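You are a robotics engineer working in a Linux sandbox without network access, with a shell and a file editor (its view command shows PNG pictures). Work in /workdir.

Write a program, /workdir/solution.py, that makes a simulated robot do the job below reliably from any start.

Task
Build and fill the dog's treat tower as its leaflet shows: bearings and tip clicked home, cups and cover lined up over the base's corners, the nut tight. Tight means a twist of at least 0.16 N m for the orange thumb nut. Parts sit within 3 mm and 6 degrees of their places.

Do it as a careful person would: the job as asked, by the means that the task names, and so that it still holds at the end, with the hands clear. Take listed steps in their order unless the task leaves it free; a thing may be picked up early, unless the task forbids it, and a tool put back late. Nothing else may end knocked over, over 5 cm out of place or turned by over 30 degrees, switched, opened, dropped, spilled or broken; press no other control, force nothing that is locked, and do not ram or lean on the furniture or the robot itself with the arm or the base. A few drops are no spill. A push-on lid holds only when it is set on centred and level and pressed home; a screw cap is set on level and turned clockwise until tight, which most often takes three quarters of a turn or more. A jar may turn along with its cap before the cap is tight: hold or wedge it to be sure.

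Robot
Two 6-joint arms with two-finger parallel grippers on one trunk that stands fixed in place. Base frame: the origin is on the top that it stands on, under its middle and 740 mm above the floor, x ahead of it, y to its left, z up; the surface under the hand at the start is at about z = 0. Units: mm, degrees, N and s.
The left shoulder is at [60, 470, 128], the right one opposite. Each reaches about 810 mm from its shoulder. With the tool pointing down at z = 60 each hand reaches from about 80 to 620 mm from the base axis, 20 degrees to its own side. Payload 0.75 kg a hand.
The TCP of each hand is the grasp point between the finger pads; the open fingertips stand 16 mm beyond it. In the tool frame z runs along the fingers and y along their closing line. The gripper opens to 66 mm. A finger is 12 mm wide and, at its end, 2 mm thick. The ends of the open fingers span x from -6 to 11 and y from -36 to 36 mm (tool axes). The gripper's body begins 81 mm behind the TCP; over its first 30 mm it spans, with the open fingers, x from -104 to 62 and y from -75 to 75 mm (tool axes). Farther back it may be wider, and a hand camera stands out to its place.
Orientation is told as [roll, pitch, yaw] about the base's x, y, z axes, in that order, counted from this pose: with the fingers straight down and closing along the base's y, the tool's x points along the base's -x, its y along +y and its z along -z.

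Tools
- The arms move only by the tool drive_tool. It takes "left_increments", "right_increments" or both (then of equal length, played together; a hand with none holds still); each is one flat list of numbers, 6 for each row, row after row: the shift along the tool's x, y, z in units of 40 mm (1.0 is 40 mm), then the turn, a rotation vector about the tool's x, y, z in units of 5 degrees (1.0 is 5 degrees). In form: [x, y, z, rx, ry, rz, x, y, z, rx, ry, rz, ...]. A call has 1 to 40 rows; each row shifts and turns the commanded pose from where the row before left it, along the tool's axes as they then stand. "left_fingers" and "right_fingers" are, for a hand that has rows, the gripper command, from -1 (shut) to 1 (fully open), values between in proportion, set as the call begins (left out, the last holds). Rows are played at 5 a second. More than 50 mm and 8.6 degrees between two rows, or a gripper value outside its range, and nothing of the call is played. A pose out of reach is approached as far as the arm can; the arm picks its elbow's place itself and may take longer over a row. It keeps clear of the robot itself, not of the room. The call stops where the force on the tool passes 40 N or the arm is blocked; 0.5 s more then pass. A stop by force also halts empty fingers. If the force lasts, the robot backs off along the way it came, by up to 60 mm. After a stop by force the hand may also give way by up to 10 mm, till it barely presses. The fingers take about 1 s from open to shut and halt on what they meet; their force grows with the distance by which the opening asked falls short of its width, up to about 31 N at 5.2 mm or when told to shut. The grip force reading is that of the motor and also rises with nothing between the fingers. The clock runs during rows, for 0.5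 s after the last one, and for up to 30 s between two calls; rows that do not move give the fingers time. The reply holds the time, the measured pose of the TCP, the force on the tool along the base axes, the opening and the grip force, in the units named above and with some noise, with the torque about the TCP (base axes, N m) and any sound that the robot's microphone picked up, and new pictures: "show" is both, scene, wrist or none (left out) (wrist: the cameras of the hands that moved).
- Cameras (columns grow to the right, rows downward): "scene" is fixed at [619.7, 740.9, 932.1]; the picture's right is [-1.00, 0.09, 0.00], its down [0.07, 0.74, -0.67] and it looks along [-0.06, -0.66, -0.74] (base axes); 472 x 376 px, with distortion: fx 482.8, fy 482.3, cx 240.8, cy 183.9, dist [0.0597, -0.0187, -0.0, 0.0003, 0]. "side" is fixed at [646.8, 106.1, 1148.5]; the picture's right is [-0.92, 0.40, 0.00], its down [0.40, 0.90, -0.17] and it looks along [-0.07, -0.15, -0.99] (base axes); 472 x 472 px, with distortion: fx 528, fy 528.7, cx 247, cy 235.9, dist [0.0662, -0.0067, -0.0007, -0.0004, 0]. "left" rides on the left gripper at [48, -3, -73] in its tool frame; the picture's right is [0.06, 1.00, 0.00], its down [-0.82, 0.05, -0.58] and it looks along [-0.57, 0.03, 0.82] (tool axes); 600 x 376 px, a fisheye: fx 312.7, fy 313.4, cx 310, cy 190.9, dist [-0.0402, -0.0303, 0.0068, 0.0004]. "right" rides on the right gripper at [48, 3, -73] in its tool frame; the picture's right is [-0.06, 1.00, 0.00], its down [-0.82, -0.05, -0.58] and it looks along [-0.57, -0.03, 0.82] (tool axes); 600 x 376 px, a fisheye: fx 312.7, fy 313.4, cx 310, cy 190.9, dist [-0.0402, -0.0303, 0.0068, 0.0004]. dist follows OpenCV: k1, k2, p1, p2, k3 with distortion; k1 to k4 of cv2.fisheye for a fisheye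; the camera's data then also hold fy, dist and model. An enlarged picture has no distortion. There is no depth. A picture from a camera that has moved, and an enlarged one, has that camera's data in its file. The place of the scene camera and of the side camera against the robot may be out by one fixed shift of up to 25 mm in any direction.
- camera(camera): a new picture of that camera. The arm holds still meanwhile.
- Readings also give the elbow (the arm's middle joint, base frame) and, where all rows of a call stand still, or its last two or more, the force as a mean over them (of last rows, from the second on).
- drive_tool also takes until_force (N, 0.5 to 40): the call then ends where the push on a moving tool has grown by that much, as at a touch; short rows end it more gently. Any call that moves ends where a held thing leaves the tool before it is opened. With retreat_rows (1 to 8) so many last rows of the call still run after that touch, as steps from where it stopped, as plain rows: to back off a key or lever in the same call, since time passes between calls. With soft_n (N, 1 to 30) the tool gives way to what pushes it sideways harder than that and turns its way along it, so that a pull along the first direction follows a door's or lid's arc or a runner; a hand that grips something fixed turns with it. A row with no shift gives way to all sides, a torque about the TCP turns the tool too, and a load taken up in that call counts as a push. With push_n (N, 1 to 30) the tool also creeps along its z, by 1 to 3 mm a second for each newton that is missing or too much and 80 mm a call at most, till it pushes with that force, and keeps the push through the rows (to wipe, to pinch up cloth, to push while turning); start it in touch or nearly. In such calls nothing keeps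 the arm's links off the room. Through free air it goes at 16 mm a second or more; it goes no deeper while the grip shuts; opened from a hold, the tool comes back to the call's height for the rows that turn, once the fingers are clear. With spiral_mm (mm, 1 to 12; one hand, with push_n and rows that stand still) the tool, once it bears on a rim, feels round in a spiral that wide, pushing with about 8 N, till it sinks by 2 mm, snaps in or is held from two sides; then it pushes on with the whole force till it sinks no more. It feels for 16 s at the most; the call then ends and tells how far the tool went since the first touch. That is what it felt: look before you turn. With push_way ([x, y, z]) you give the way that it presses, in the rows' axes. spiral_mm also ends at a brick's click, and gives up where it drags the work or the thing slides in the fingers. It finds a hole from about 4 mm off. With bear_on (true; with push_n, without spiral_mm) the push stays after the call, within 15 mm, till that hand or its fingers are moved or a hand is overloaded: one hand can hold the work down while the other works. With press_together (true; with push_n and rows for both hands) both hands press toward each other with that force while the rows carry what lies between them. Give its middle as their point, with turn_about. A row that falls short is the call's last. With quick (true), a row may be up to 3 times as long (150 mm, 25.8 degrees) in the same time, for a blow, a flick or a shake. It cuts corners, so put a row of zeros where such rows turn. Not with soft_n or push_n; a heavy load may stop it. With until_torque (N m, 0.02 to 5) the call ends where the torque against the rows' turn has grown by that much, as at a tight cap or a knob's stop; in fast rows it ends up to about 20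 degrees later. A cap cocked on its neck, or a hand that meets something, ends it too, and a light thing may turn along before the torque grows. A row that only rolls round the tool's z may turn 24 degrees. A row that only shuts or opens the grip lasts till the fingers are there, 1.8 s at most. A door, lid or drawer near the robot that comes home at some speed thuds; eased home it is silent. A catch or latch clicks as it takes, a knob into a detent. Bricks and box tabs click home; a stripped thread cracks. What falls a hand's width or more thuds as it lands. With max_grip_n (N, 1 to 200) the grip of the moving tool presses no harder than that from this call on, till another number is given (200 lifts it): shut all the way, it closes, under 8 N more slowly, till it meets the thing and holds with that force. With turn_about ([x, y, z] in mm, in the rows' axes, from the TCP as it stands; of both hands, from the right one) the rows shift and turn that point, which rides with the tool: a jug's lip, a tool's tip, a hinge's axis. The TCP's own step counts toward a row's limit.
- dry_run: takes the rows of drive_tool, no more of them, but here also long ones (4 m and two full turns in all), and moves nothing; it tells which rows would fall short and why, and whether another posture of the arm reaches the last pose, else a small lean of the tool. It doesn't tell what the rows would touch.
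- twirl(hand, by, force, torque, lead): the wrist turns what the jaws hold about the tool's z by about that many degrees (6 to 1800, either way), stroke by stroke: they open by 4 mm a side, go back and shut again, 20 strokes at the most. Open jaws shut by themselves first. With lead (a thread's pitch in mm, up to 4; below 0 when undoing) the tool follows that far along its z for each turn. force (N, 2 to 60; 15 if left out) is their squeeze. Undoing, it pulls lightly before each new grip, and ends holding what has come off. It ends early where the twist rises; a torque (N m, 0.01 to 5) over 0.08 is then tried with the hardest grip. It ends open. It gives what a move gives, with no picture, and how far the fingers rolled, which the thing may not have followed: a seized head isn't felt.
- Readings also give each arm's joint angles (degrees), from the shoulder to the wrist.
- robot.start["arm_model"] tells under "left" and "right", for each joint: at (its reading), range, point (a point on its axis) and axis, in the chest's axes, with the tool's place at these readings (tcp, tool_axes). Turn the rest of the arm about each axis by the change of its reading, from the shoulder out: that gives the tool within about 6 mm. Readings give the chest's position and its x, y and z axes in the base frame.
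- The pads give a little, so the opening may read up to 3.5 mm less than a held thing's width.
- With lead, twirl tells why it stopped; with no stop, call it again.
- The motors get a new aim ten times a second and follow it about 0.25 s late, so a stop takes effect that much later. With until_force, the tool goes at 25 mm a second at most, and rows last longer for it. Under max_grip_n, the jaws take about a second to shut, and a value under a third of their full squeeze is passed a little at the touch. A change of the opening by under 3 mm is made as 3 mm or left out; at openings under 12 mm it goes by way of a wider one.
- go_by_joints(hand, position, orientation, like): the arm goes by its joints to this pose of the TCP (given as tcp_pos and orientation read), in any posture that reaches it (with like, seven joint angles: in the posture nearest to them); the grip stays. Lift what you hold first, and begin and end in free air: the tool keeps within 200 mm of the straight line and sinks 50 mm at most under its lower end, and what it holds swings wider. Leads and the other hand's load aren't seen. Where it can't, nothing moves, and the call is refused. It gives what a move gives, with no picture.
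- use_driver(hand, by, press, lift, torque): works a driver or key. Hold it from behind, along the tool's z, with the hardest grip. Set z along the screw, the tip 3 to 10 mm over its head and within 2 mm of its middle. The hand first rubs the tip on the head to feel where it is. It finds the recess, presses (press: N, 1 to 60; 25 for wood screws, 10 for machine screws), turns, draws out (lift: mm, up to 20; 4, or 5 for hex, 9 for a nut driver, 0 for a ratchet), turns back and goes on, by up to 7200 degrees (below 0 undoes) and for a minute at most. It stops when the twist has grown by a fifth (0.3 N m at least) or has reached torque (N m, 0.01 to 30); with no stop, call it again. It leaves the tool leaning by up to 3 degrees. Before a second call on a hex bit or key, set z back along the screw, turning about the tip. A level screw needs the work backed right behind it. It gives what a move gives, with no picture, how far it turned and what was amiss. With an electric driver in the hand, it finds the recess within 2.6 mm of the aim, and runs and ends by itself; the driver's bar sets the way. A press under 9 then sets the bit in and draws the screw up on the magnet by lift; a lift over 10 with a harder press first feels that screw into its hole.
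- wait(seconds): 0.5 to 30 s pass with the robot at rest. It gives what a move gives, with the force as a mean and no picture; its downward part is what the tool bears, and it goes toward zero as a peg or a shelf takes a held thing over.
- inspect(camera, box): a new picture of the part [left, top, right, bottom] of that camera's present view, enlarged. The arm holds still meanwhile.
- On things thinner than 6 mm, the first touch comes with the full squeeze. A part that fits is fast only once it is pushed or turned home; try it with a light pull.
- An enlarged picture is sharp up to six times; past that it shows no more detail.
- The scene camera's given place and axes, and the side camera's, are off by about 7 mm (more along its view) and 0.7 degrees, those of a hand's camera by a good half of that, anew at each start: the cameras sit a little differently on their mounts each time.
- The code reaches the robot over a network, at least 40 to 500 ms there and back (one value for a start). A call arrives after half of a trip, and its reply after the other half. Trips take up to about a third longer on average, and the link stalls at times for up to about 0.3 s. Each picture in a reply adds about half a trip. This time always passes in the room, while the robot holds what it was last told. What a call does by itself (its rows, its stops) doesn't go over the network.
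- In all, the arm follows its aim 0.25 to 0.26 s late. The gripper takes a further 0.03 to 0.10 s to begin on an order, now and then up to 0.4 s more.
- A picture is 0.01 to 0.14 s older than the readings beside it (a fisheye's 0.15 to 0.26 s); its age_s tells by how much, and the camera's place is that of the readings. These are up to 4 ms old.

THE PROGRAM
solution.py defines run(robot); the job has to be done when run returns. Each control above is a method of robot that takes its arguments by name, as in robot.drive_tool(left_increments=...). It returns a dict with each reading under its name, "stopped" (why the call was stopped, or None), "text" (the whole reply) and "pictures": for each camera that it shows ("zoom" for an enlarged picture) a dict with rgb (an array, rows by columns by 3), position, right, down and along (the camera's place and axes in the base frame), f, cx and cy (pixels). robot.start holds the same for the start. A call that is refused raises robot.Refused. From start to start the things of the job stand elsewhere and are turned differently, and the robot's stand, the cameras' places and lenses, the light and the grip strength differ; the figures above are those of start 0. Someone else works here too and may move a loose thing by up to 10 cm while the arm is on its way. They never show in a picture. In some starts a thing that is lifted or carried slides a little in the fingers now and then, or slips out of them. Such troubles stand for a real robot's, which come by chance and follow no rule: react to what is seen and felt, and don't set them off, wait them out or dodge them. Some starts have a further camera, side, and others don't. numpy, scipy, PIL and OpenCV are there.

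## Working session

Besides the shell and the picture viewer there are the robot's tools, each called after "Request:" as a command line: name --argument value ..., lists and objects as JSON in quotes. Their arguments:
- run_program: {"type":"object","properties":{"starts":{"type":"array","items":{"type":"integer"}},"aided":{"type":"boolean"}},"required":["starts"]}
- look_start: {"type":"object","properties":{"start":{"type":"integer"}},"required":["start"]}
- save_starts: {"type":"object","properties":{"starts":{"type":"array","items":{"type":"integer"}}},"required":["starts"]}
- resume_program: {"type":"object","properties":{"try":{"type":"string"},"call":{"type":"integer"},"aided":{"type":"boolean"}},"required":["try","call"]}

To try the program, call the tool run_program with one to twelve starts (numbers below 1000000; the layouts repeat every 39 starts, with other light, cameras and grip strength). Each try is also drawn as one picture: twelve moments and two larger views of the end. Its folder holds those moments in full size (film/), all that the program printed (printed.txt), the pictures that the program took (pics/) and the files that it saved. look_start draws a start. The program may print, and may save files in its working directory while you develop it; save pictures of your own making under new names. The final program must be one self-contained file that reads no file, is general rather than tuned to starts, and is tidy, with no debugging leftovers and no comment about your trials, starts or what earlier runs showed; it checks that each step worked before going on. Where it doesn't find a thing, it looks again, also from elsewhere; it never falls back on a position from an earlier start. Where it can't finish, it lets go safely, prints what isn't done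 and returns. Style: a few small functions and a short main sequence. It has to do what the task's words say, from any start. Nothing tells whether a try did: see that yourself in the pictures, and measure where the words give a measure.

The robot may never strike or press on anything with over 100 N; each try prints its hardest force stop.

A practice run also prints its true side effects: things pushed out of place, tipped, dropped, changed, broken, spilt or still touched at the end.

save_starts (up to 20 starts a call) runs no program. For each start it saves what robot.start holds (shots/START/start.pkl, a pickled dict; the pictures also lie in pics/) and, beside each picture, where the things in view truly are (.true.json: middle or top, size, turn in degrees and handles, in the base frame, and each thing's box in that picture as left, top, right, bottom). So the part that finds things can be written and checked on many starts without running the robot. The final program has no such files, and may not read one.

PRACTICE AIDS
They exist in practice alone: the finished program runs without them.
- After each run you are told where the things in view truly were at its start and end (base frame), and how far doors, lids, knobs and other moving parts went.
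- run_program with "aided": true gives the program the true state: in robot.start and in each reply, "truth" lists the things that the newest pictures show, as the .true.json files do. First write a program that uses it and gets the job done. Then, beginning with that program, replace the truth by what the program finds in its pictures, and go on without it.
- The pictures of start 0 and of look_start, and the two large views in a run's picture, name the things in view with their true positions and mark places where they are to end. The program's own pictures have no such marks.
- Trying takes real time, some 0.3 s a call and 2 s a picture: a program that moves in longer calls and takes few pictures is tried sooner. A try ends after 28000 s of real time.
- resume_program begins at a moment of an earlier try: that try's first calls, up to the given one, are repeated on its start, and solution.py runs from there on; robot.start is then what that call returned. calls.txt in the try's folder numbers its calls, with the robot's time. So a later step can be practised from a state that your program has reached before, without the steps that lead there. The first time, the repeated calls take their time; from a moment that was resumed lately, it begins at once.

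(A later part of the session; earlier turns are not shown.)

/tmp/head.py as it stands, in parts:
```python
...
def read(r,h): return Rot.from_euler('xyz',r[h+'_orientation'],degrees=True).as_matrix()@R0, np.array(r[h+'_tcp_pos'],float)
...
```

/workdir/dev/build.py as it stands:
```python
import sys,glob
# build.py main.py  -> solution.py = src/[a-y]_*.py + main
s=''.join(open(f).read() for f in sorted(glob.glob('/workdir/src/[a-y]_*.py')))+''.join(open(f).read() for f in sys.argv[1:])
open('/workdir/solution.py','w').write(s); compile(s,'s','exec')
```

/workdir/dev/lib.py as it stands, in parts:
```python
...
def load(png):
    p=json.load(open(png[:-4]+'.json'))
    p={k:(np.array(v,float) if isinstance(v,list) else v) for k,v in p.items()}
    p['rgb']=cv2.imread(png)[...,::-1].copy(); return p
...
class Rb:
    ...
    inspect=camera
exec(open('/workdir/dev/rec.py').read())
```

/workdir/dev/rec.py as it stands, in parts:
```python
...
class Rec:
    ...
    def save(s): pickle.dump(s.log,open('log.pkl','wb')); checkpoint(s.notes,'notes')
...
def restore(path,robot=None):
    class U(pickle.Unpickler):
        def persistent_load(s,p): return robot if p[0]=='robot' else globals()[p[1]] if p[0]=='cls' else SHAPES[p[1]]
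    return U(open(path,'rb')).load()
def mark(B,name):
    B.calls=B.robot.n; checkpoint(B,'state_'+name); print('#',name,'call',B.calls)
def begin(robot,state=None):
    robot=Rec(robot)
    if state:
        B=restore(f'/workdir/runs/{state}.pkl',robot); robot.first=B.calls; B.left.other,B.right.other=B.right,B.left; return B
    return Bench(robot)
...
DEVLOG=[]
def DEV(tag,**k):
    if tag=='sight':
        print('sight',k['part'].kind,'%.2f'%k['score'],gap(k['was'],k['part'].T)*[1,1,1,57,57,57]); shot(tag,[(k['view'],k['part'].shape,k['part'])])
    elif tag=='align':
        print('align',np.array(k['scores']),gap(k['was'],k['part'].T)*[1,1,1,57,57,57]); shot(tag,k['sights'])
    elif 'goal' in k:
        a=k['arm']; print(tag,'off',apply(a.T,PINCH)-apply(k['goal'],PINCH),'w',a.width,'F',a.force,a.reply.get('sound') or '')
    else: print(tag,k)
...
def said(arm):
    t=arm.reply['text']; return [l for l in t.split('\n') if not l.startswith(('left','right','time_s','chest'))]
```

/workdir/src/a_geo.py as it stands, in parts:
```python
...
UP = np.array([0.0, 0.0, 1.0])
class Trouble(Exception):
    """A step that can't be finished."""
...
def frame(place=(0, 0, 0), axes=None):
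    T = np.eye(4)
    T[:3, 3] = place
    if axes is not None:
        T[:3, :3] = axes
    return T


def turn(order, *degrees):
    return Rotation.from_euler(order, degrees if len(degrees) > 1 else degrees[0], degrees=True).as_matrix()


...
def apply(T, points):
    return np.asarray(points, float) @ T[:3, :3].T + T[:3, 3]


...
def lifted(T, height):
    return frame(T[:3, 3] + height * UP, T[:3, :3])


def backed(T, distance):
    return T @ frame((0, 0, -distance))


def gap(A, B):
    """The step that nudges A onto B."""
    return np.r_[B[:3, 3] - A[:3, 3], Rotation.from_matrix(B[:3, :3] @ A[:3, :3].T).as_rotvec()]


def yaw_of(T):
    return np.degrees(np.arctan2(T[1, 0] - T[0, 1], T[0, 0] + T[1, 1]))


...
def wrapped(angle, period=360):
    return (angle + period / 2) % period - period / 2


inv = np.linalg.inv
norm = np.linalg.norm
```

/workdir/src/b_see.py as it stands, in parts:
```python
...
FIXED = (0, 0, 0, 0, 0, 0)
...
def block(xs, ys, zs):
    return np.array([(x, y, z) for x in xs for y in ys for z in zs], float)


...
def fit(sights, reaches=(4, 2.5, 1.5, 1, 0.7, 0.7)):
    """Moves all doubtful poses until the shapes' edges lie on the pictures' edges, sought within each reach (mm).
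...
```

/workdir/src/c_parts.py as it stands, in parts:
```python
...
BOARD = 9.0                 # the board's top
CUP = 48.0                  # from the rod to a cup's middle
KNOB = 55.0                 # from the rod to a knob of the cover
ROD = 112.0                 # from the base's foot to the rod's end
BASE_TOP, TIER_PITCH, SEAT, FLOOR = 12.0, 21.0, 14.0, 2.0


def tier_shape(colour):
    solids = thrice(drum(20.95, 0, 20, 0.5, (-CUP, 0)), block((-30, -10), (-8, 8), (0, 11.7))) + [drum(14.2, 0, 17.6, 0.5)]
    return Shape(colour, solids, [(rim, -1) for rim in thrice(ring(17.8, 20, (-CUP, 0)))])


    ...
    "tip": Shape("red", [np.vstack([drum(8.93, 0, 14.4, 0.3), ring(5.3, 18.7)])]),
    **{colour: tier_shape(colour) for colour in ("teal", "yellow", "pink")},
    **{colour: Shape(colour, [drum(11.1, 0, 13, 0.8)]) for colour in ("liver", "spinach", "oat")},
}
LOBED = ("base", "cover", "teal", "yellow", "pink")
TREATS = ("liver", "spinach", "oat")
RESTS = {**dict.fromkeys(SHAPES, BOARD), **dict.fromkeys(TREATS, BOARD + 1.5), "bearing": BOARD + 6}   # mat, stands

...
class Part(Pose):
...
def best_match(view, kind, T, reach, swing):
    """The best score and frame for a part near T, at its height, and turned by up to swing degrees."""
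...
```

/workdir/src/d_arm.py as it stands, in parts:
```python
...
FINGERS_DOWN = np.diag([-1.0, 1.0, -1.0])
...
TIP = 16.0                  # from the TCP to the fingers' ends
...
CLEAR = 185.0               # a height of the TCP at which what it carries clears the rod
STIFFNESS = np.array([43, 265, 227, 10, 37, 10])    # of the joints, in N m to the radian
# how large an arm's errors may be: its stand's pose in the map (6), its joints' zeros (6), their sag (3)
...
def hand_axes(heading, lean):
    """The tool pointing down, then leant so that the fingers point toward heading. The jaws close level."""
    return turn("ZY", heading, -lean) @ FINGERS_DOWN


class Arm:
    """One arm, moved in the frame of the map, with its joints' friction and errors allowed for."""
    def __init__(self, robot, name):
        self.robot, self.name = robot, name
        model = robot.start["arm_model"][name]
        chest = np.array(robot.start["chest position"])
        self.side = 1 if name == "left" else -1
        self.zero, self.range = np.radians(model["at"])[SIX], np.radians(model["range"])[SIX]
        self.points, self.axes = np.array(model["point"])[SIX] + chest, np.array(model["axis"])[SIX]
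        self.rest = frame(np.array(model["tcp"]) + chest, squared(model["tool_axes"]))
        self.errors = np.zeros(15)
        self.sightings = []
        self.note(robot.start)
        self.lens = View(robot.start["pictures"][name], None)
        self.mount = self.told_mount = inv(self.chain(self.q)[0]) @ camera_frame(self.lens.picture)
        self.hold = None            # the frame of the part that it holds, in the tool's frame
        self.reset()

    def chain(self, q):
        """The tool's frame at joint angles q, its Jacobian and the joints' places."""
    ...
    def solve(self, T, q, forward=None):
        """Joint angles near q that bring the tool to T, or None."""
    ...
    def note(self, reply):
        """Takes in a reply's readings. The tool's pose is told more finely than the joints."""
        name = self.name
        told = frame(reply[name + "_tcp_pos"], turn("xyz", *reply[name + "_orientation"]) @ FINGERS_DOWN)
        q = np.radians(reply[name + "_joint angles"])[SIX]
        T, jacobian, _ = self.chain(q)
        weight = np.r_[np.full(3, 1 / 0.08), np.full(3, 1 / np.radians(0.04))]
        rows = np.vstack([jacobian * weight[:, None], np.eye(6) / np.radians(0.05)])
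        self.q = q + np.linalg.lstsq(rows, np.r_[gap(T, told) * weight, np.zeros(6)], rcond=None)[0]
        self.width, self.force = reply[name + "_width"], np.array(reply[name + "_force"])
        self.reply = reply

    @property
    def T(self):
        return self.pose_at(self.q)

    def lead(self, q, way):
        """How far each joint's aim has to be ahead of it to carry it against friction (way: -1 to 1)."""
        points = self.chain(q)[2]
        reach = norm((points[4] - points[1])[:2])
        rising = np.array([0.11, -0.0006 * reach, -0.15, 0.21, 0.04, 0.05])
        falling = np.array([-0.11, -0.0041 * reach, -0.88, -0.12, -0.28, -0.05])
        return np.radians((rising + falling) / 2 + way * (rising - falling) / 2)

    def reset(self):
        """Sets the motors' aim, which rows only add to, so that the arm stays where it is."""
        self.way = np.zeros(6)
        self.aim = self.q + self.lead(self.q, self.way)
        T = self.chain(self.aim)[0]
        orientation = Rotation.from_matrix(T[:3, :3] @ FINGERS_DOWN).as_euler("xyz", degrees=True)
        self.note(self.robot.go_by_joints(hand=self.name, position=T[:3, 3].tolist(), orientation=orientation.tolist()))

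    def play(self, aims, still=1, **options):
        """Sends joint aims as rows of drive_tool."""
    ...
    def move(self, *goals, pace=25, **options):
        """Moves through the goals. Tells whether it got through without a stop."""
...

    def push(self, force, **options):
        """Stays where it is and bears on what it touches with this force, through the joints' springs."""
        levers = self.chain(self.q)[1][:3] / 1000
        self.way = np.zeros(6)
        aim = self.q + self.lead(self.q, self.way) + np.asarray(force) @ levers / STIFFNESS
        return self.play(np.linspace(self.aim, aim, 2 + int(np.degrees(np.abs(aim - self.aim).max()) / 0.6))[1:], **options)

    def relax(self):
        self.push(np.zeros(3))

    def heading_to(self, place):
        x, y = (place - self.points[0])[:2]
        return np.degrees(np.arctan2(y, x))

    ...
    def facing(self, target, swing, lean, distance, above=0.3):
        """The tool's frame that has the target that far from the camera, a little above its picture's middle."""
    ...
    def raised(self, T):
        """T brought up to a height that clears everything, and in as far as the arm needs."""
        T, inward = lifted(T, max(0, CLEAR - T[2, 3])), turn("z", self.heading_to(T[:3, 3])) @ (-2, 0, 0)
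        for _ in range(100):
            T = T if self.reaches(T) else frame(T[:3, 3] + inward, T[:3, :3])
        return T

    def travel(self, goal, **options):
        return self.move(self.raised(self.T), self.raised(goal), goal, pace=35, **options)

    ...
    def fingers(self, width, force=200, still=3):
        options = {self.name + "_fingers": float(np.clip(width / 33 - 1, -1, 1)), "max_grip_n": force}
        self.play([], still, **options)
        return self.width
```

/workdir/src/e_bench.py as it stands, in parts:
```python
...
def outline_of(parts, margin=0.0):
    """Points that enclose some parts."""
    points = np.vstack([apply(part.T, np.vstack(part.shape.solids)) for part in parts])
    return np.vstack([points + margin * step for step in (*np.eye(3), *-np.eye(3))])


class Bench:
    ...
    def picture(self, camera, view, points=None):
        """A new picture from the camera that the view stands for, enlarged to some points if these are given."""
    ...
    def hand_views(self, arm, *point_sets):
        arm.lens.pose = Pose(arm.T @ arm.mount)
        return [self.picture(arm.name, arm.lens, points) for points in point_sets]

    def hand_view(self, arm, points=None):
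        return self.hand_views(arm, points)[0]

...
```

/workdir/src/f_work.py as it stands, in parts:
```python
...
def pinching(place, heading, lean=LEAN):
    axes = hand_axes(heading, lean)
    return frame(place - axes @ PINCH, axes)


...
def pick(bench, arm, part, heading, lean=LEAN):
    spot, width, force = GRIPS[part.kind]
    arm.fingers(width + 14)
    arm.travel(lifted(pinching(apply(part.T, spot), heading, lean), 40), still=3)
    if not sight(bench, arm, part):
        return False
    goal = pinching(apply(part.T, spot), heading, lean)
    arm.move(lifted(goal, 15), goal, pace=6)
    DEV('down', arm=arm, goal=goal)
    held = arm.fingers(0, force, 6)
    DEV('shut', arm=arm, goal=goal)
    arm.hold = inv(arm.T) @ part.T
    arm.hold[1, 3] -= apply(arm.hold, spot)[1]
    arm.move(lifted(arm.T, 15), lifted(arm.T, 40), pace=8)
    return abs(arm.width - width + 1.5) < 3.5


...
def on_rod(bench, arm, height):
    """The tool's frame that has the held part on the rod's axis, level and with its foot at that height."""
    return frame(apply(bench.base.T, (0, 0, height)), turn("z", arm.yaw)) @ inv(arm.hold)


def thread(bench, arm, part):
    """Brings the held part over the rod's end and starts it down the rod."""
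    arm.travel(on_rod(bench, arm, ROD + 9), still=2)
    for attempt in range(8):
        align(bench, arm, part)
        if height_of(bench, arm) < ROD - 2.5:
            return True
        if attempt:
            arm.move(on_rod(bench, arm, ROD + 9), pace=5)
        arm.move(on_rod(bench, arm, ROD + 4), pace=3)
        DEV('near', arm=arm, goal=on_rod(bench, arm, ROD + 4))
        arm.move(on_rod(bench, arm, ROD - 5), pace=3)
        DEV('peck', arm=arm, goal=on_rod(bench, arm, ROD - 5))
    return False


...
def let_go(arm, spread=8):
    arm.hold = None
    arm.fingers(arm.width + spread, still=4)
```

```bash
cd /workdir; head -24 runs/021_start4/printed.txt; ls runs/021_start4
```

```text
sight teal 0.69 [-0.99  0.11  0.49  0.    0.    0.01]
down off [ 0.61 -0.48 -0.62] w 56.0 F [0.  0.3 0.6] 
shut off [ 0.82 -0.43 -1.01] w 40.7 F [-3.4 -2.5  3.5] 
True
align [0.78 0.7  0.77 0.52] [ 0.67  0.71 -0.78  0.14 -0.11  0.5 ]
near off [-0.05  0.48  0.17] w 40.7 F [3.3 5.1 0.9] 
peck off [-0.42  0.04 -1.74] w 40.7 F [0.7 0.3 1.3] 
align [0.78 0.61 0.75 0.51] [ 0.24 -0.26  0.35 -0.06  0.03 -0.15]
True
low off [-0.26 -0.83 -1.46] w 40.7 F [0.2 0.8 1.3] 
align [0.32 0.28 0.68 0.47] [ 0.26  0.57 -0.37 -0.13 -0.14  0.06]
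seat off [0.17 0.33 0.68] w 40.7 F [-2.5 -0.6  8.1] 
# teal call 83
sight bearing 1.00 [-1.67  1.57  1.71  0.    0.    0.  ]
down off [-1.99  1.4  -0.01] w 36.0 F [0.5 1.4 1.2] 
shut off [-2.09  1.38 -0.1 ] w 20.6 F [0.6 0.6 3.7] 
True
align [0.52 0.69 0.55 0.87 1.   0.48] [-0.49 -0.43 -1.48  0.17  0.32 -0.  ]
near off [ 1.62 -1.   -4.42] w 20.5 F [ 5.8 -4.7 -0.3] 
peck off [ 2.   -1.84  4.12] w 20.4 F [ 3.3 -3.4  1.6] 
align [0.5  0.66 0.56 0.86 1.   0.5 ] [ 0.34  0.47  0.22  0.75  0.48 -0.  ]
near off [ 1.8  -1.31 -2.65] w 20.4 F [ 5.2 -5.5 -0.1] 
peck off [ 2.56 -2.37  4.56] w 20.4 F [ 5.6 -6.4  1.9] 
align [0.51 0.68 0.56 0.85 1.   0.5 ] [-0.09 -0.08 -0.15  0.19  0.16 -0.  ]
calls.txt
d001_sight.jpg
d002_align.jpg
d003_align.jpg
d004_align.jpg
d005_sight.jpg
d006_align.jpg
d007_align.jpg
d008_align.jpg
d009_align.jpg
d010_align.jpg
d011_align.jpg
d012_align.jpg
d013_align.jpg
d014_align.jpg
film
film.png
log.pkl
notes.pkl
pics
printed.txt
solution.py
state_bearing.pkl
state_teal.pkl
```

```bash
cd /workdir && cat > /tmp/q.py <<'E'
exec(open('dev/lib.py').read())
np.set_printoptions(precision=2,suppress=True,linewidth=200)
N=restore('runs/021_start4/notes.pkl')
A={n:Arm.__new__(Arm) for n in ('left','right')}
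Arm.reset=lambda s:None
A={n:Arm(Rb(4),n) for n in ('left','right')}
for name,q0,aim,q,way,F,tq,k in N:
    print(name[0],'q',np.degrees(q[[1,2,4]]).round(0),'d',np.degrees(tq-q0),'miss',np.degrees(q-tq),'w',way.round(1),F)
E
python3 /tmp/q.py | head -40
```

```text
l q [14. 78. 68.] d [ 21.17  32.2  -28.49  17.45 -12.04 -46.  ] miss [ 0.13 -0.54 -0.36 -0.18  0.19  0.08] w [ 1. -0. -1. -0.  1.  0.] [-3.5  2.  -1.5]
r q [33. 78. 41.] d [ 14.64  48.96 -27.75   0.45 -40.89  -5.02] miss [-0.2  -0.13  0.36 -0.24 -0.45  0.19] w [-0.5  1.   1.  -1.  -1.   1. ] [-0.3  0.1  2.5]
r q [36. 80. 35.] d [ 0.26  3.16  2.42  0.09 -5.36  0.03] miss [-0.05  0.13 -0.14 -0.1   0.07  0.39] w [-0.1  1.   1.  -0.7 -1.   0.8] [0.  0.3 0.6]
r q [33. 78. 41.] d [ 0.01 -3.24 -2.52  0.11  5.75 -0.13] miss [-0.06  0.33 -0.17  0.64  0.25 -0.47] w [ 0.2 -1.  -1.   1.   1.  -1. ] [ 0.8  0.4 -3.6]
r q [35. 59. 61.] d [ 21.91   1.77 -19.16 -13.02  19.67  25.87] miss [ 0.08  0.25 -0.03  0.1   0.01  0.17] w [-0.2  1.   1.  -1.  -1.   1. ] [0.7 0.4 0.1]
r q [35. 59. 61.] d [ 0.08 -0.17  0.55 -0.45 -0.34  0.67] miss [-0.09  0.13 -0.33  0.45  0.22 -0.65] w [ 1. -1.  1. -1. -1.  1.] [3.3 5.1 0.9]
r q [35. 61. 58.] d [ 0.08  0.06  1.72 -0.68 -1.76  1.09] miss [-0.07 -0.05  0.39  0.31 -0.41 -0.44] w [ 1.   0.9  1.  -1.  -1.   1. ] [0.7 0.3 1.3]
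r q [40. 70. 45.] d [  0.03   4.48   9.12  -3.31 -13.23   5.02] miss [-0.06  0.09  0.02  0.2   0.12 -0.37] w [ 0.6  1.   1.  -1.  -1.   1. ] [0.2 0.8 1.3]
r q [40. 71. 44.] d [-0.02  0.24  0.57 -0.22 -1.07  0.72] miss [ 0.02  0.02 -0.16 -0.03  0.14 -0.02] w [-0.3  1.   1.  -1.  -1.   1. ] [-2.5 -0.6  8.1]
r q [29. 74. 52.] d [  1.37 -10.7    2.54   1.31   8.19  -1.35] miss [-0.1  -0.17  0.64 -0.1  -0.57  0.25] w [ 1. -1.  1.  1.  1. -1.] [ 3.5  5.2 -1. ]
r q [15. 79. 69.] d [-21.49 -14.45   5.59  32.12  16.64 -74.51] miss [-0.27  0.09 -0.01  0.14  0.15 -0.19] w [-1.  0. -1.  1.  1. -1.] [-2.2 -1.  -2.4]
l q [ -1. 133.   8.] d [ -9.44 -14.81  55.75  -2.41 -61.18  27.37] miss [-0.19 -0.08 -0.14  1.57  0.31 -1.57] w [-1.  1.  1.  1. -1. -1.] [1.2 0.1 2. ]
l q [  5. 136.   1.] d [  0.     5.98   2.87  96.41  -6.01 -96.71] miss [  0.47  -0.3   -0.49 -71.25  -0.65  71.87] w [-0.2  1.   1.   1.   1.  -1. ] [0.5 1.4 1.2]
l q [ -1. 132.  11.] d [  0.02  -6.39  -2.47 -35.51   8.51  35.61] miss [ 0.73  0.15 -0.73 -8.18  1.18  8.52] w [ 0.4 -1.  -1.  -1.   1.   1. ] [ 0.6  0.7 -3.5]
l q [37. 58. 46.] d [ 22.45  37.68 -72.81   2.39  34.43  -1.69] miss [ 0.12  1.05 -1.39 -0.38  0.97  0.72] w [-0.1  1.   1.   1.  -1.  -1. ] [ 0.7 -0.5  1.8]
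l q [37. 59. 45.] d [-0.15 -1.22  2.46  0.28 -2.25 -0.75] miss [ 0.17  1.21 -1.66 -0.97  1.35  1.34] w [-1. -1.  1.  1. -1. -1.] [ 5.8 -4.7 -0.3]
l q [37. 60. 44.] d [-0.18 -0.93  2.9   0.98 -2.87 -1.35] miss [ 0.2   0.62 -1.94 -1.    1.45  1.34] w [-1. -1.  1.  1. -1. -1.] [ 3.3 -3.4  1.6]
l q [37. 60. 44.] d [-0.19 -1.58  1.37  1.17 -0.79 -1.35] miss [ 0.19  1.23 -1.55 -0.95  1.13  1.22] w [-1. -1.  1.  1. -1. -1.] [ 6.8 -6.4 -0.4]
l q [37. 60. 43.] d [-0.19 -1.08  2.26  0.96 -1.98 -1.23] miss [ 0.18  1.07 -1.67 -1.    1.28  1.24] w [-1. -1.  1.  1. -1. -1.] [ 5.2 -5.5 -0.1]
l q [36. 61. 42.] d [-0.18 -0.76  2.86  1.02 -2.78 -1.26] miss [ 0.18  0.58 -1.84 -0.97  1.12  1.21] w [-1. -1.  1.  1. -1. -1.] [ 5.6 -6.4  1.9]
l q [36. 61. 43.] d [-0.2  -1.19  0.3   0.99  0.77 -1.22] miss [ 0.19  1.12 -1.06 -0.92  1.07  1.16] w [-1. -1.  1.  1.  1. -1.] [ 1.5 -2.9 -1.6]
l q [36. 61. 43.] d [-0.19 -0.97  1.75  0.93 -1.92 -1.18] miss [ 0.17  0.93 -1.73 -0.92  1.74  1.17] w [-1. -1.  1.  1. -1. -1.] [ 3.3 -2.6 -1.2]
l q [36. 62. 42.] d [-0.17 -0.61  2.92  0.94 -3.24 -1.19] miss [ 0.18  0.58 -2.1  -0.97  1.85  1.22] w [-1. -1.  1.  1. -1. -1.] [ 3.7 -4.  -0.4]
l q [36. 61. 43.] d [-0.24 -1.11  0.37  1.21  0.26 -1.31] miss [ 0.23  1.03 -0.98 -0.98  1.2   1.2 ] w [-1. -1.  1.  1.  1. -1.] [-0.5 -0.9 -1.9]
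l q [36. 61. 43.] d [-0.23 -0.87  1.68  0.99 -2.04 -1.22] miss [ 0.17  0.89 -1.58 -0.73  1.22  0.92] w [-1. -1.  1.  1. -1. -1.] [ 4.3 -5.7  0.2]
l q [36. 62. 41.] d [-0.17 -0.57  2.76  0.75 -2.71 -0.95] miss [ 0.17  0.54 -1.78 -0.74  1.24  0.94] w [-1. -1.  1.  1. -1. -1.] [ 4.4 -4.   2.6]
l q [36. 60. 44.] d [-0.12 -1.02 -0.07  0.53  1.08 -0.81] miss [ 0.13  0.98 -2.18 -0.72  1.51  0.81] w [-1. -1. -1.  1.  1. -1.] [ 3.4 -3.7  0. ]
l q [36. 61. 43.] d [-0.13 -0.83  2.87  0.73 -2.36 -0.82] miss [ 0.12  0.77 -2.1  -1.12  1.75  1.41] w [-1. -1.  1.  1. -1. -1.] [ 4.4 -3.9  0.4]
l q [36. 62. 41.] d [-0.12 -0.45  3.28  1.14 -3.25 -1.43] miss [ 0.08  0.4  -1.53 -0.48  1.08  0.75] w [-1. -1.  1.  1. -1. -1.] [ 3.  -4.   1.5]
l q [36. 61. 43.] d [-0.16 -1.03  0.03  0.73  0.82 -0.87] miss [ 0.11  0.99 -1.09 -0.39  1.22  0.57] w [-1.  -1.   0.5  1.   1.  -1. ] [ 2.3 -2.4 -1.5]
l q [36. 62. 42.] d [-0.11 -0.83  1.78  0.41 -2.06 -0.59] miss [ 0.1   0.77 -1.32 -1.03  0.97  1.29] w [-1. -1.  1.  1. -1. -1.] [ 4.8 -4.7  0.7]
l q [36. 62. 41.] d [-0.11 -0.44  2.49  1.06 -2.47 -1.33] miss [ 0.11  0.41 -1.86 -1.06  1.7   1.33] w [-1. -1.  1.  1. -1. -1.] [ 3.1 -3.   0.6]
l q [36. 61. 43.] d [-0.07 -0.9   0.    0.91  0.6  -1.2 ] miss [ 0.07  0.88 -1.66 -0.87  1.27  1.19] w [-1.  -1.  -0.1  1.   1.  -1. ] [ 4.6 -4.9 -0.2]
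l q [36. 62. 42.] d [-0.07 -0.72  2.34  0.88 -2.11 -1.2 ] miss [ 0.08  0.67 -1.23 -1.1   0.92  1.21] w [-1. -1.  1.  1. -1. -1.] [ 3.9 -5.1 -0.1]
l q [36. 63. 40.] d [-0.08 -0.34  2.4   1.12 -2.42 -1.24] miss [ 0.05  0.3  -1.32 -0.57  0.9   0.74] w [-1. -1.  1.  1. -1. -1.] [ 3.9 -3.5  1.4]
l q [36. 61. 43.] d [-0.04 -0.85 -0.35  0.44  1.17 -0.67] miss [ 0.04  0.79 -1.56 -0.97  1.14  0.98] w [-0.7 -1.  -1.   1.   1.  -1. ] [-0.5  0.  -2.6]
l q [36. 62. 42.] d [-0.04 -0.63  2.24  0.98 -1.99 -1.  ] miss [ 0.05  0.62 -1.62 -0.67  1.3   1.  ] w [-0.7 -1.   1.   1.  -1.  -1. ] [ 2.9 -4.3  0.7]
l q [36. 63. 40.] d [-0.06 -0.29  2.79  0.69 -2.8  -1.03] miss [ 0.04  0.3  -1.35 -0.73  0.99  1.04] w [-0.9 -1.   1.   1.  -1.  -1. ] [ 2.8 -3.7  0.1]
l q [40. 70. 27.] d [ -0.06   4.26   8.3    0.99 -12.5   -1.35] miss [-0.32  0.32 -1.19 -1.19 -0.06  1.78] w [-0.9  1.   1.   1.  -1.  -1. ] [ 4.  -4.8  4.1]
l q [40. 68. 32.] d [ 0.14 -0.46 -1.33  2.41  3.37 -3.44] miss [-0.05  0.44 -1.05 -1.01  0.85  1.1 ] w [ 1. -1. -1.  1.  1. -1.] [-1.1 -0.4 -1.2]
```

View /workdir/runs/021_start4/d007_align.jpg

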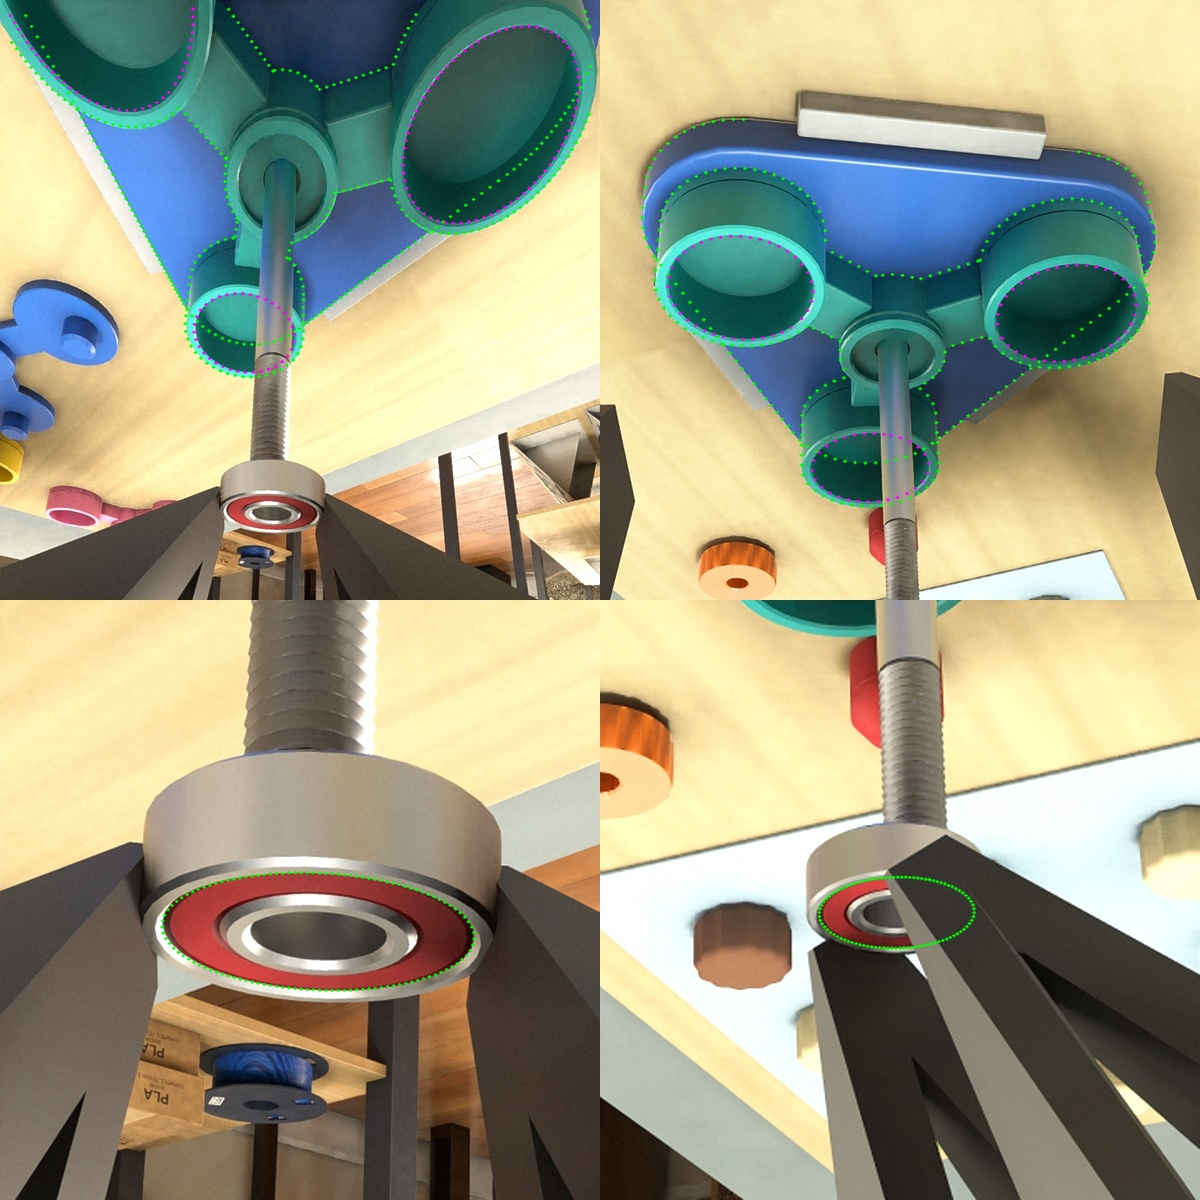

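```bash
cd /workdir
python3 - <<'E'
p='src/d_arm.py'; s=open(p).read()
def rep(a,b):
    global s
    assert s.count(a)==1,(s.count(a),a); s=s.replace(a,b)
rep('''position=T[:3, 3].tolist(), orientation=orientation.tolist()))''','''position=T[:3, 3].tolist(), orientation=orientation.tolist(),
                                          like=self.reply[self.name + "_joint angles"]))''')
open(p,'w').write(s)
p='src/f_work.py'; s=open(p).read()
rep('''heading, lean), 40), still=3)
''','''heading, lean), 40))
    arm.reset()
''')
rep('''    arm.travel(on_rod(bench, arm, ROD + 9), still=2)
''','''    arm.travel(on_rod(bench, arm, ROD + 9))
    arm.reset()
''')
open(p,'w').write(s)
E
cat > dev/x6.py <<'E'
def run(robot):
    B=begin(robot,'021_start4/state_teal')
    try:
        R,L=B.right,B.left
        part=max((p for p in B.loose if p.kind=='bearing'),key=lambda p:p.T[1,3])
        h=L.heading_to(part.middle)-35; print(pick(B,L,part,h)); B.loose.remove(part)
        L.yaw=L.heading_to(B.base.middle)-h
        if not thread(B,L,part): return
        z=BASE_TOP+17.6+1
        L.move(on_rod(B,L,z),pace=5); DEV('low',arm=L,goal=on_rod(B,L,z))
        let_go(L,5); mark(B,'bearing')
        h=L.heading_to(B.base.middle); top=apply(B.base.T,(0,0,BASE_TOP+21))
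        L.move(pinching(top+12*UP,h),pace=5); L.fingers(12)
        B.hand_view(R,outline_of([B.tower[-1]],0))
        L.move(pinching(top,h),pace=3); DEV('touch',arm=L,goal=pinching(top,h))
        for F in (8,14,20,26):
            L.push((0,0,-F),still=3); DEV('push',arm=L,goal=pinching(top,h)); print(said(L),L.reply['left_torque'])
            B.hand_view(R,top+block((-25,25),(-25,25),(-10,10)))
        L.relax(); DEV('relax',arm=L,goal=pinching(top,h))
    finally: B.robot.save()
E
python3 dev/build.py dev/rec.py dev/x6.py
```

```text
(no output)
```

Request:
resume_program --try "021_start4" --call 83

```text
start 4: the program ran to its end; ended at 196 s after 40 calls; force stops 0; side effects: none; picture: runs/022_start4/film.png
truly, at the start (base frame, mm): cup tier middle [601.0, -170.0, 19.0], turned 90.0 degrees; liver treat middle [625.0, 195.0, 17.0], turned 90.0 degrees; liver treat middle [570.0, 255.0, 17.0], turned 140.0 degrees; liver treat middle [515.0, 315.0, 17.0], turned -170.0 degrees; cup tier middle [455.0, -315.0, 19.0], turned 90.0 degrees; spinach treat middle [570.0, 195.0, 17.0], turned 115.0 degrees; spinach treat middle [515.0, 255.0, 17.0], turned 165.0 degrees; spinach treat middle [625.0, 315.0, 17.0], turned -145.0 degrees; cup tier middle [601.0, -315.0, 19.0], turned 90.0 degrees; oat treat middle [515.0, 195.0, 17.0], turned 140.0 degrees; oat treat middle [625.0, 255.0, 17.0], turned -170.0 degrees; oat treat middle [570.0, 315.0, 17.0], turned -120.0 degrees; treat tower cover middle [455.0, -170.0, 17.0], turned 90.0 degrees; skate bearing middle [430.0, 180.0, 19.0], turned 90.0 degrees; skate bearing middle [430.0, 240.0, 19.0], turned 90.0 degrees; skate bearing middle [430.0, 300.0, 19.0], turned 90.0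 degrees
truly, at the end (base frame, mm): cup tier middle [493.0, -10.0, 31.0], turned 90.0 degrees; liver treat middle [625.0, 195.0, 17.0], turned 90.0 degrees; liver treat middle [570.0, 255.0, 17.0], turned 140.0 degrees; liver treat middle [515.0, 315.0, 17.0], turned -170.0 degrees; cup tier middle [455.0, -315.0, 19.0], turned 90.0 degrees; spinach treat middle [570.0, 195.0, 17.0], turned 115.0 degrees; spinach treat middle [515.0, 255.0, 17.0], turned 165.0 degrees; spinach treat middle [625.0, 315.0, 17.0], turned -145.0 degrees; cup tier middle [601.0, -315.0, 19.0], turned 90.0 degrees; oat treat middle [515.0, 195.0, 17.0], turned 140.0 degrees; oat treat middle [625.0, 255.0, 17.0], turned -170.0 degrees; oat treat middle [570.0, 315.0, 17.0], turned -120.0 degrees; treat tower cover middle [455.0, -170.0, 17.0], turned 90.0 degrees; skate bearing middle [430.0, 180.0, 19.0], turned 90.0 degrees; skate bearing middle [430.0, 240.0, 19.0], turned 90.0 degrees; skate bearing middle [505.0, -10.0, 39.0], turned 95.0 degrees
sight bearing 1.00 [-1.45  1.06  2.1   0.    0.    0.  ]
down off [0.67 0.26 0.36] w 36.0 F [-0.4 -0.7  1.5] 
shut off [ 0.35  0.16 -0.11] w 20.4 F [0.6 1.3 3.4] 
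True
align [0.54 0.67 0.55 0.87 1.   0.4 ] [-0.32 -0.17 -1.22  0.61  0.28  0.  ]
near off [-1.02  0.18 -1.87] w 20.4 F [ 5.4 -6.  -0.6] 
peck off [-0.2   0.35 -0.75] w 20.4 F [-0.3  0.   1.6] 
align [0.47 0.73 0.56 0.84 1.   0.45] [ 0.11 -0.53 -0.27 -0.7   0.14  0.  ]
low off [-0.25 -0.15  1.07] w 20.4 F [ 1.  -1.1  2.7] 
# bearing call 108
touch off [-0.24 -0.97  1.72] w 12.4 F [-0.1 -0.2  4.2] 
push off [-1.    0.08  1.53] w 12.4 F [ 3.9 -4.1  6.6] 
[] [-0.13, -0.15, -0.03]
push off [-3.76  2.83  0.91] w 12.5 F [ 4.5 -4.9 13.8] 
[] [-0.19, -0.13, 0.0]
push off [-8.89 10.71 -3.58] w 13.5 F [ 2.4 -2.3 21.9] 
['heard: snap'] [0.02, -0.14, -0.03]
push off [-18.74  24.51 -19.75] w 10.4 F [-2.1  2.1 -0.5] 
[] [-0.02, -0.05, 0.01]
relax off [-18.46  24.31 -19.46] w 10.4 F [-0.2  0.  -0.2]
```

```bash
cd /workdir && cat >> dev/lib.py <<'E'
Arm.reset=lambda s:(setattr(s,'way',np.zeros(6)),setattr(s,'aim',s.q+s.lead(s.q,np.zeros(6))))
def aims_of(run,name,s=4):
    """replays the commanded pose of one arm: yields (i,call,kwargs,reply,aim,q)"""
    A=Arm(Rb(s),name); T=None
    for i,(n,k,r) in enumerate(pickle.load(open(f'/workdir/runs/{run}/log.pkl','rb'))):
        if n=='go_by_joints' and k['hand']==name: T=frame(k['position'],turn('xyz',*k['orientation'])@FINGERS_DOWN)
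        elif n=='drive_tool' and name+'_increments' in k and T is not None:
            for row in np.reshape(k[name+'_increments'],(-1,6)): T=T@frame(row[:3]*40,cv2.Rodrigues(np.radians(row[3:]*5))[0])
        else: continue
        A.note(r); yield i,n,k,r,A.solve(T,A.q,lambda q:A.chain(q)[0]),A.q,A
        if r['stopped']: T=None
E
cat > /tmp/q.py <<'E'
exec(open('dev/lib.py').read())
for i,n,k,r,aim,q,A in aims_of('022_start4','left'):
    if i<27: continue
    e=aim-q-A.lead(q,0*q); J=A.chain(q)[1][:3]/1000
    print(i,'q',np.degrees(q),'e',np.degrees(e),'F',A.force,'JtF/K',np.degrees(-A.force@J/STIFFNESS),r['left_tcp_pos'])
E
python3 /tmp/q.py
```

```text
27 q [46.74 39.85 68.71  2.2  31.11 -4.79] e [-0.19 -0.91 -0.25  0.79 -0.08 -0.76] F [ 0.6 -2.2 -2. ] JtF/K [-0.92 -0.26 -0.08 -0.6   0.06  0.  ] [503.8, -7.4, 72.6]
29 q [46.72 40.66 69.48  2.94 29.27 -5.48] e [-0.18  0.99  0.51  0.17 -0.25 -0.2 ] F [-0.1 -0.2  4.2] JtF/K [-0.18  0.59  0.44 -0.23  0.86 -0.  ] [503.6, -8.5, 62.0]
30 q [46.72 40.63 69.36  2.82 29.92 -5.52] e [-0.    1.16  0.96 -0.1   0.96  0.03] F [ 3.9 -4.1  6.6] JtF/K [ 0.06  1.01  1.05 -0.21  2.65 -0.  ] [502.9, -7.6, 61.8]
32 q [46.78 40.44 69.27  2.47 31.42 -5.25] e [-0.06  2.16  1.53 -0.02  1.29 -0.27] F [ 4.5 -4.9 13.8] JtF/K [-0.03  2.03  1.85 -0.44  4.28 -0.  ] [500.3, -5.2, 61.2]
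34 q [46.77 40.17 69.52  1.73 34.14 -5.21] e [ 0.02  3.07  1.81  0.26  1.16 -0.04] F [ 2.4 -2.3 21.9] JtF/K [ 0.16  3.08  2.43 -0.31  4.83 -0.  ] [495.6, 1.7, 56.7]
36 q [46.56 40.52 70.4   1.65 37.56 -5.21] e [ 0.21  3.24  1.75 -0.4   1.32  0.  ] F [-1.6  2.5  5.4] JtF/K [ 0.45  0.67  0.32  0.31  0.11 -0.  ] [487.2, 13.7, 40.1]
38 q [46.55 40.51 70.27  1.71 37.98 -5.29] e [ 0.01  0.02  0.13 -0.06 -0.42  0.07] F [-2.1  2.1 -0.5] JtF/K [-0.08 -0.12 -0.26 -0.02 -0.87  0.  ] [486.8, 14.1, 40.4]
40 q [46.54 40.47 70.33  1.72 37.79 -5.29] e [ 0.01  0.04 -0.07 -0.01  0.18  0.  ] F [-0.2  0.  -0.2] JtF/K [-0.12 -0.03 -0.03 -0.1  -0.07  0.  ] [487.0, 14.0, 40.7]
```

```bash
cd /workdir && cp -r src bak/src_3
python3 - <<'E'
p='src/d_arm.py'; s=open(p).read()
def rep(a,b):
    global s
    assert s.count(a)==1,(s.count(a),a); s=s.replace(a,b)
rep("[43, 265, 227, 10, 37, 10]","[43, 265, 227, 40, 140, 40]")
a=s.index("    def push(self"); b=s.index("    def heading_to")
s=s[:a]+'''    def push(self, q, force, **options):
        """Stays at the joint angles q and bears down with this force, through the joints' springs."""
        self.way = np.zeros(6)
        aim = q + self.lead(q, self.way) - force * self.chain(q)[1][2] / 1000 / STIFFNESS
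        return self.play(np.linspace(self.aim, aim, 2 + int(np.degrees(np.abs(aim - self.aim).max()) / 0.6))[1:], **options)

    def relax(self):
        self.push(self.q, 0)

'''+s[b:]
rep('''        self.reply = reply
''','''        self.reply = reply
        self.heard += "".join(line for line in reply["text"].splitlines() if line.startswith("heard"))
''')
rep('''        self.sightings = []
''','''        self.sightings, self.heard = [], ""
''')
open(p,'w').write(s)
E
cat > src/f_work.py <<'E'


# ---------------------------------------------------------------- handling the parts

PINCH = np.array([10.0, 0.0, TIP])      # between the corners of the fingers that are lowest when they lean
LOW = 38.0                              # a height of a carried part's foot that clears the loose ones
# for each kind: where the fingers' corners take it, its width there, the grip's force and the tool's lean
GRIPS = {"bearing": ((0, 0, 1), 22, 200, 40), "nut": ((0, 0, 3), 29.8, 200, 43), "tip": ((0, 0, 3), 17.9, 200, 40),
         "cover": ((-KNOB, 0, 6), 13.6, 200, 28), **dict.fromkeys(TIERS, ((-CUP, 0, 3), 41.9, 200, 30)),
         **dict.fromkeys(TREATS, ((0, 0, 4), 22.2, 4, 43))}


def pinching(place, heading, lean):
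    axes = hand_axes(heading, lean)
    return frame(place - axes @ PINCH, axes)


def grasp_of(arm, part):
    """The tool's frame for taking a part. A round one is taken from one side, to keep the wrist bent."""
    spot, _, _, lean = GRIPS[part.kind]
    if part.kind in LOBED:
        yaw = wrapped(yaw_of(part.T), 120)
        part.T, heading = part.T @ frame(axes=turn("z", yaw - yaw_of(part.T))), 30 - yaw / 2
    else:
        swing = np.interp(norm((part.middle - arm.points[0])[:2]), (480, 620), (35, 0))
        part.T, heading = frame(part.T[:3, 3], turn("z", arm.heading_to(part.middle) - swing * arm.side)), 0
    return part.T @ pinching(spot, heading, lean)


def sight(bench, arm, part):
    """Takes a close look at a loose part and puts it where the hand sees it. Tells whether it is there."""
    view = bench.hand_view(arm, outline_of([part], 15))
    seen = Part(part.kind, best_match(view, part.kind, part.T, 12, 10)[1])
    seen.doubt = (4, 4, 1, 0, 0, 5 * (part.kind in LOBED))
    score = fit([(view, seen.shape, seen)], (5, 3, 2, 1.5, 1, 0.7))[0]
    DEV('sight', view=view, part=seen, was=part.T, score=score)
    if score > 0.25:
        part.T = seen.T
    return score > 0.25


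def pick(bench, arm, part):
    """Lifts a loose part. Tells whether it is in the hand."""
    spot, width, force, _ = GRIPS[part.kind]
    arm.fingers(width + 14, still=1)
    arm.travel(lifted(grasp_of(arm, part), 40))
    arm.reset()
    if not sight(bench, arm, part):
        return False
    goal = grasp_of(arm, part)
    arm.move(lifted(goal, 15), goal, pace=6)
    DEV('down', arm=arm, goal=goal)
    if abs(arm.fingers(0, force, 7) - width + 1) > 3:
        DEV('missed', arm=arm, goal=goal)
        arm.fingers(width + 14)
        arm.move(lifted(goal, 40), pace=10)
        return False
    DEV('shut', arm=arm, goal=goal)
    arm.hold = inv(arm.T) @ part.T
    arm.hold[1, 3] -= apply(arm.hold, spot)[1]
    arm.move(lifted(arm.T, LOW - part.T[2, 3]), pace=8)
    return True


def holding(arm, T):
    """The tool's frame that has the held part at T."""
    return T @ inv(arm.hold)


def carry(bench, arm, part, T, over=0.0):
    """Takes the held part low over the board to the tower's side, then up and across to T."""
    radius = 85 + part.shape.radius
    gate = apply(bench.base.T, radius * turn("z", 110 if arm.side > 0 else -80)[:, 0])
    top = max(over, T[2, 3])
    stops = [(*gate[:2], LOW), (*gate[:2], top), (*T[:2, 3], top), T[:3, 3]]
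    arm.move(*(holding(arm, frame(stop, T[:3, :3])) for stop in stops), pace=25)


def let_go(arm, spread=8):
    arm.hold = None
    arm.fingers(arm.width + spread, still=4)


def watch(bench, arm):
    """Puts a free hand where its camera sees the tower from the side."""
    goal = arm.facing(apply(bench.base.T, (0, 0, 65)), -25 * arm.side, 25, 300, 0.1)
    if norm(gap(arm.T, goal)[:3]) > 20:
        arm.travel(goal)
        arm.relax()


def measure(bench, part, arms, doubt):
    """Fits a part at the tower, and the tiers' turns, to pictures from these hands. Returns its best score."""
    sights = []
    for arm in arms:
        arm.play([])
        whole, near = bench.hand_views(arm, outline_of(bench.tower, 10), outline_of([part], 10))
        whole.pose.doubt = (2, 2, 2, 0.3, 0.3, 0.3)
        sights += [(whole, each.shape, each) for each in bench.tower if each is not part and each.kind in LOBED]
        sights.insert(0, (near, part.shape, part))
    for each in bench.tower[1:]:
        each.doubt = (0, 0, 0, 0, 0, 3 * (each.kind in LOBED))
    was = part.T
    part.doubt = doubt[:5] + (doubt[5] * (part.kind in LOBED),)
    scores = fit(sights, (5, 4, 3, 2, 1.5, 1, 0.7, 0.7))
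    DEV('align', sights=sights, was=was, scores=scores, part=part, arms=bench.arms)
    part.doubt = FIXED
    return max(scores[:len(arms)])


def align(bench, arm, part):
    """Measures with both hands' cameras how the held part stands to the tower."""
    arm.play([])
    part.T = arm.T @ arm.hold
    measure(bench, part, bench.arms, (3, 3, 3, 3, 3, 5))
    arm.hold = inv(arm.T) @ part.T


def on_rod(bench, arm, part, height):
    """The part's frame on the rod: lined up with the base, or if round, turned as suits the arm."""
    T = lifted(bench.base.T, height)
    return T if part.kind in LOBED else frame(T[:3, 3], turn("z", arm.heading_to(T[:3, 3])))


def height_of(bench, arm):
    return (arm.T @ arm.hold)[2, 3] - bench.base.T[2, 3]


def thread(bench, arm, part):
    """Brings the held part over the rod's end and starts it down the rod."""
    carry(bench, arm, part, on_rod(bench, arm, part, ROD + 10))
    arm.reset()
    for attempt in range(8):
        align(bench, arm, part)
        if height_of(bench, arm) < ROD - 2.5:
            return
        for height in (ROD + 10, ROD + 4, ROD - 5)[attempt == 0:]:
            arm.move(holding(arm, on_rod(bench, arm, part, height)), pace=3)
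        DEV('peck', arm=arm, goal=holding(arm, on_rod(bench, arm, part, height)))
    raise Trouble(f"the {part.kind} part doesn't go on the rod")


def press(bench, arm, height, width):
    """Presses with the fingers' corners on what is on the rod at that height. Tells whether it snapped in."""
    top = pinching(apply(bench.base.T, (0, 0, height)), arm.heading_to(bench.base.middle), 40)
    arm.move(lifted(top, 12), pace=8)
    arm.fingers(width)
    arm.move(lifted(top, -1), pace=3)
    DEV('touch', arm=arm, goal=top)
    q = arm.q
    for force in (12, 18, 24, 29, 34):
        if "snap" in arm.heard or not arm.push(q, force, still=3):
            break
        DEV('push%d' % force, arm=arm, goal=top)
    arm.relax()
    arm.move(lifted(top, 12), pace=5)
    return "snap" in arm.heard


def withdraw(arm):
    arm.move(lifted(arm.T, 12), backed(lifted(arm.T, 20), 70), pace=12)


# ---------------------------------------------------------------- the leaflet's steps

def fetch(bench, arm, kind):
    part = min((part for part in bench.loose if part.kind == kind), key=lambda part: norm(part.middle - bench.base.middle))
    watch(bench, arm.other)
    if not pick(bench, arm, part):
        raise Trouble("no pick")
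    bench.loose.remove(part)
    return part


def stack(bench, kind, height):
    """Puts a tier or the cover on the rod, lined up with the base."""
    arm = bench.right
    part = fetch(bench, arm, kind)
    thread(bench, arm, part)
    arm.move(holding(arm, on_rod(bench, arm, part, height + 7)), pace=5)
    align(bench, arm, part)
    arm.move(holding(arm, on_rod(bench, arm, part, height - 1)), pace=3)
    arm.relax()
    let_go(arm)
    withdraw(arm)
    watch(bench, arm)
    part.T = on_rod(bench, arm, part, height)
    bench.tower.append(part)
    measure(bench, part, bench.arms, (1, 1, 2, 1, 1, 5))


def seat_bearing(bench, height):
    """Puts a bearing on the rod and clicks it into the top tier."""
    arm = bench.left
    part = fetch(bench, arm, "bearing")
    thread(bench, arm, part)
    arm.heard = ""
    arm.move(holding(arm, on_rod(bench, arm, part, height + 4)), pace=5)
    let_go(arm, 5)
    print("snap", press(bench, arm, height + 7, 12))
    withdraw(arm)
    part.T = on_rod(bench, arm, part, height)
    measure(bench, part, bench.arms, (0.3, 0.3, 2, 0, 0, 0))


def fill(bench, kind, corner):
    """Puts a treat into the top tier's cup over one of the base's corners."""
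    arm, tier = bench.left, bench.tower[-1]
    part = fetch(bench, arm, kind)
    cup = apply(tier.T, turn("z", corner) @ (CUP, 0, 0))
    behind_rod = abs(wrapped(corner - arm.heading_to(cup))) < 45
    T = frame(cup + 17 * UP, turn("z", corner + yaw_of(tier.T) if behind_rod else arm.heading_to(cup)))
    carry(bench, arm, part, lifted(T, 14), behind_rod * (BOARD + ROD + 10))
    arm.move(holding(arm, T), pace=4)
    DEV('cup', arm=arm, goal=holding(arm, T))
    if behind_rod: DEV('pic', view=bench.hand_view(arm.other))
    let_go(arm, 5)
    arm.move(arm.raised(arm.T), pace=20)
    DEV('pic', view=bench.hand_view(arm.other, outline_of([tier], 10)))
E
python3 - <<'E'
p='/workdir/src/c_parts.py'; s=open(p).read()
s=s.replace('''LOBED = ("base", "cover", "teal", "yellow", "pink")
TREATS = ("liver", "spinach", "oat")
''','''LOBED = ("base", "cover") + TIERS
''').replace('''def tier_shape''','''TIERS, TREATS = ("teal", "yellow", "pink"), ("liver", "spinach", "oat")


def tier_shape''').replace('for colour in ("teal", "yellow", "pink")}','for colour in TIERS}').replace('for colour in ("liver", "spinach", "oat")}','for colour in TREATS}').replace("17.6, 14.0, 2.0\n\n\nTIERS","XX").replace("14.0, 2.0\n\n\nTIERS","14.0, 2.0\nTIERS")
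open(p,'w').write(s)
p='/workdir/dev/rec.py'; s=open(p).read()
s=s.replace("""    elif 'goal' in k:""","""    elif tag=='pic': DEVLOG.append(tag); cv2.imwrite('d%03d_pic.jpg'%len(DEVLOG),k['view'].picture['rgb'][...,::-1])
    elif 'goal' in k:""").replace("a.reply.get('sound') or ''","' '.join(said(a))").replace("B.left.other,B.right.other=B.right,B.left;","B.left.other,B.right.other=B.right,B.left; B.left.heard=B.right.heard='';")
s=s.replace("print('align',np.array(k['scores']),","print('align',k['part'].kind,np.array(k['scores'][:2]),")
open(p,'w').write(s)
E
cat > dev/x6.py <<'E'
def run(robot):
    B=begin(robot,'021_start4/state_teal')
    try:
        for level,(tier,treat) in enumerate(zip(TIERS,TREATS)):
            h=BASE_TOP+level*TIER_PITCH
            if level: stack(B,tier,h); mark(B,tier)
            seat_bearing(B,h+SEAT); mark(B,'bearing%d'%level)
            for c in (-60,60,180): fill(B,treat,c); mark(B,treat+str(c))
            return
    finally: B.robot.save()
E
python3 dev/build.py dev/rec.py dev/x6.py
```

```text
(no output)
```

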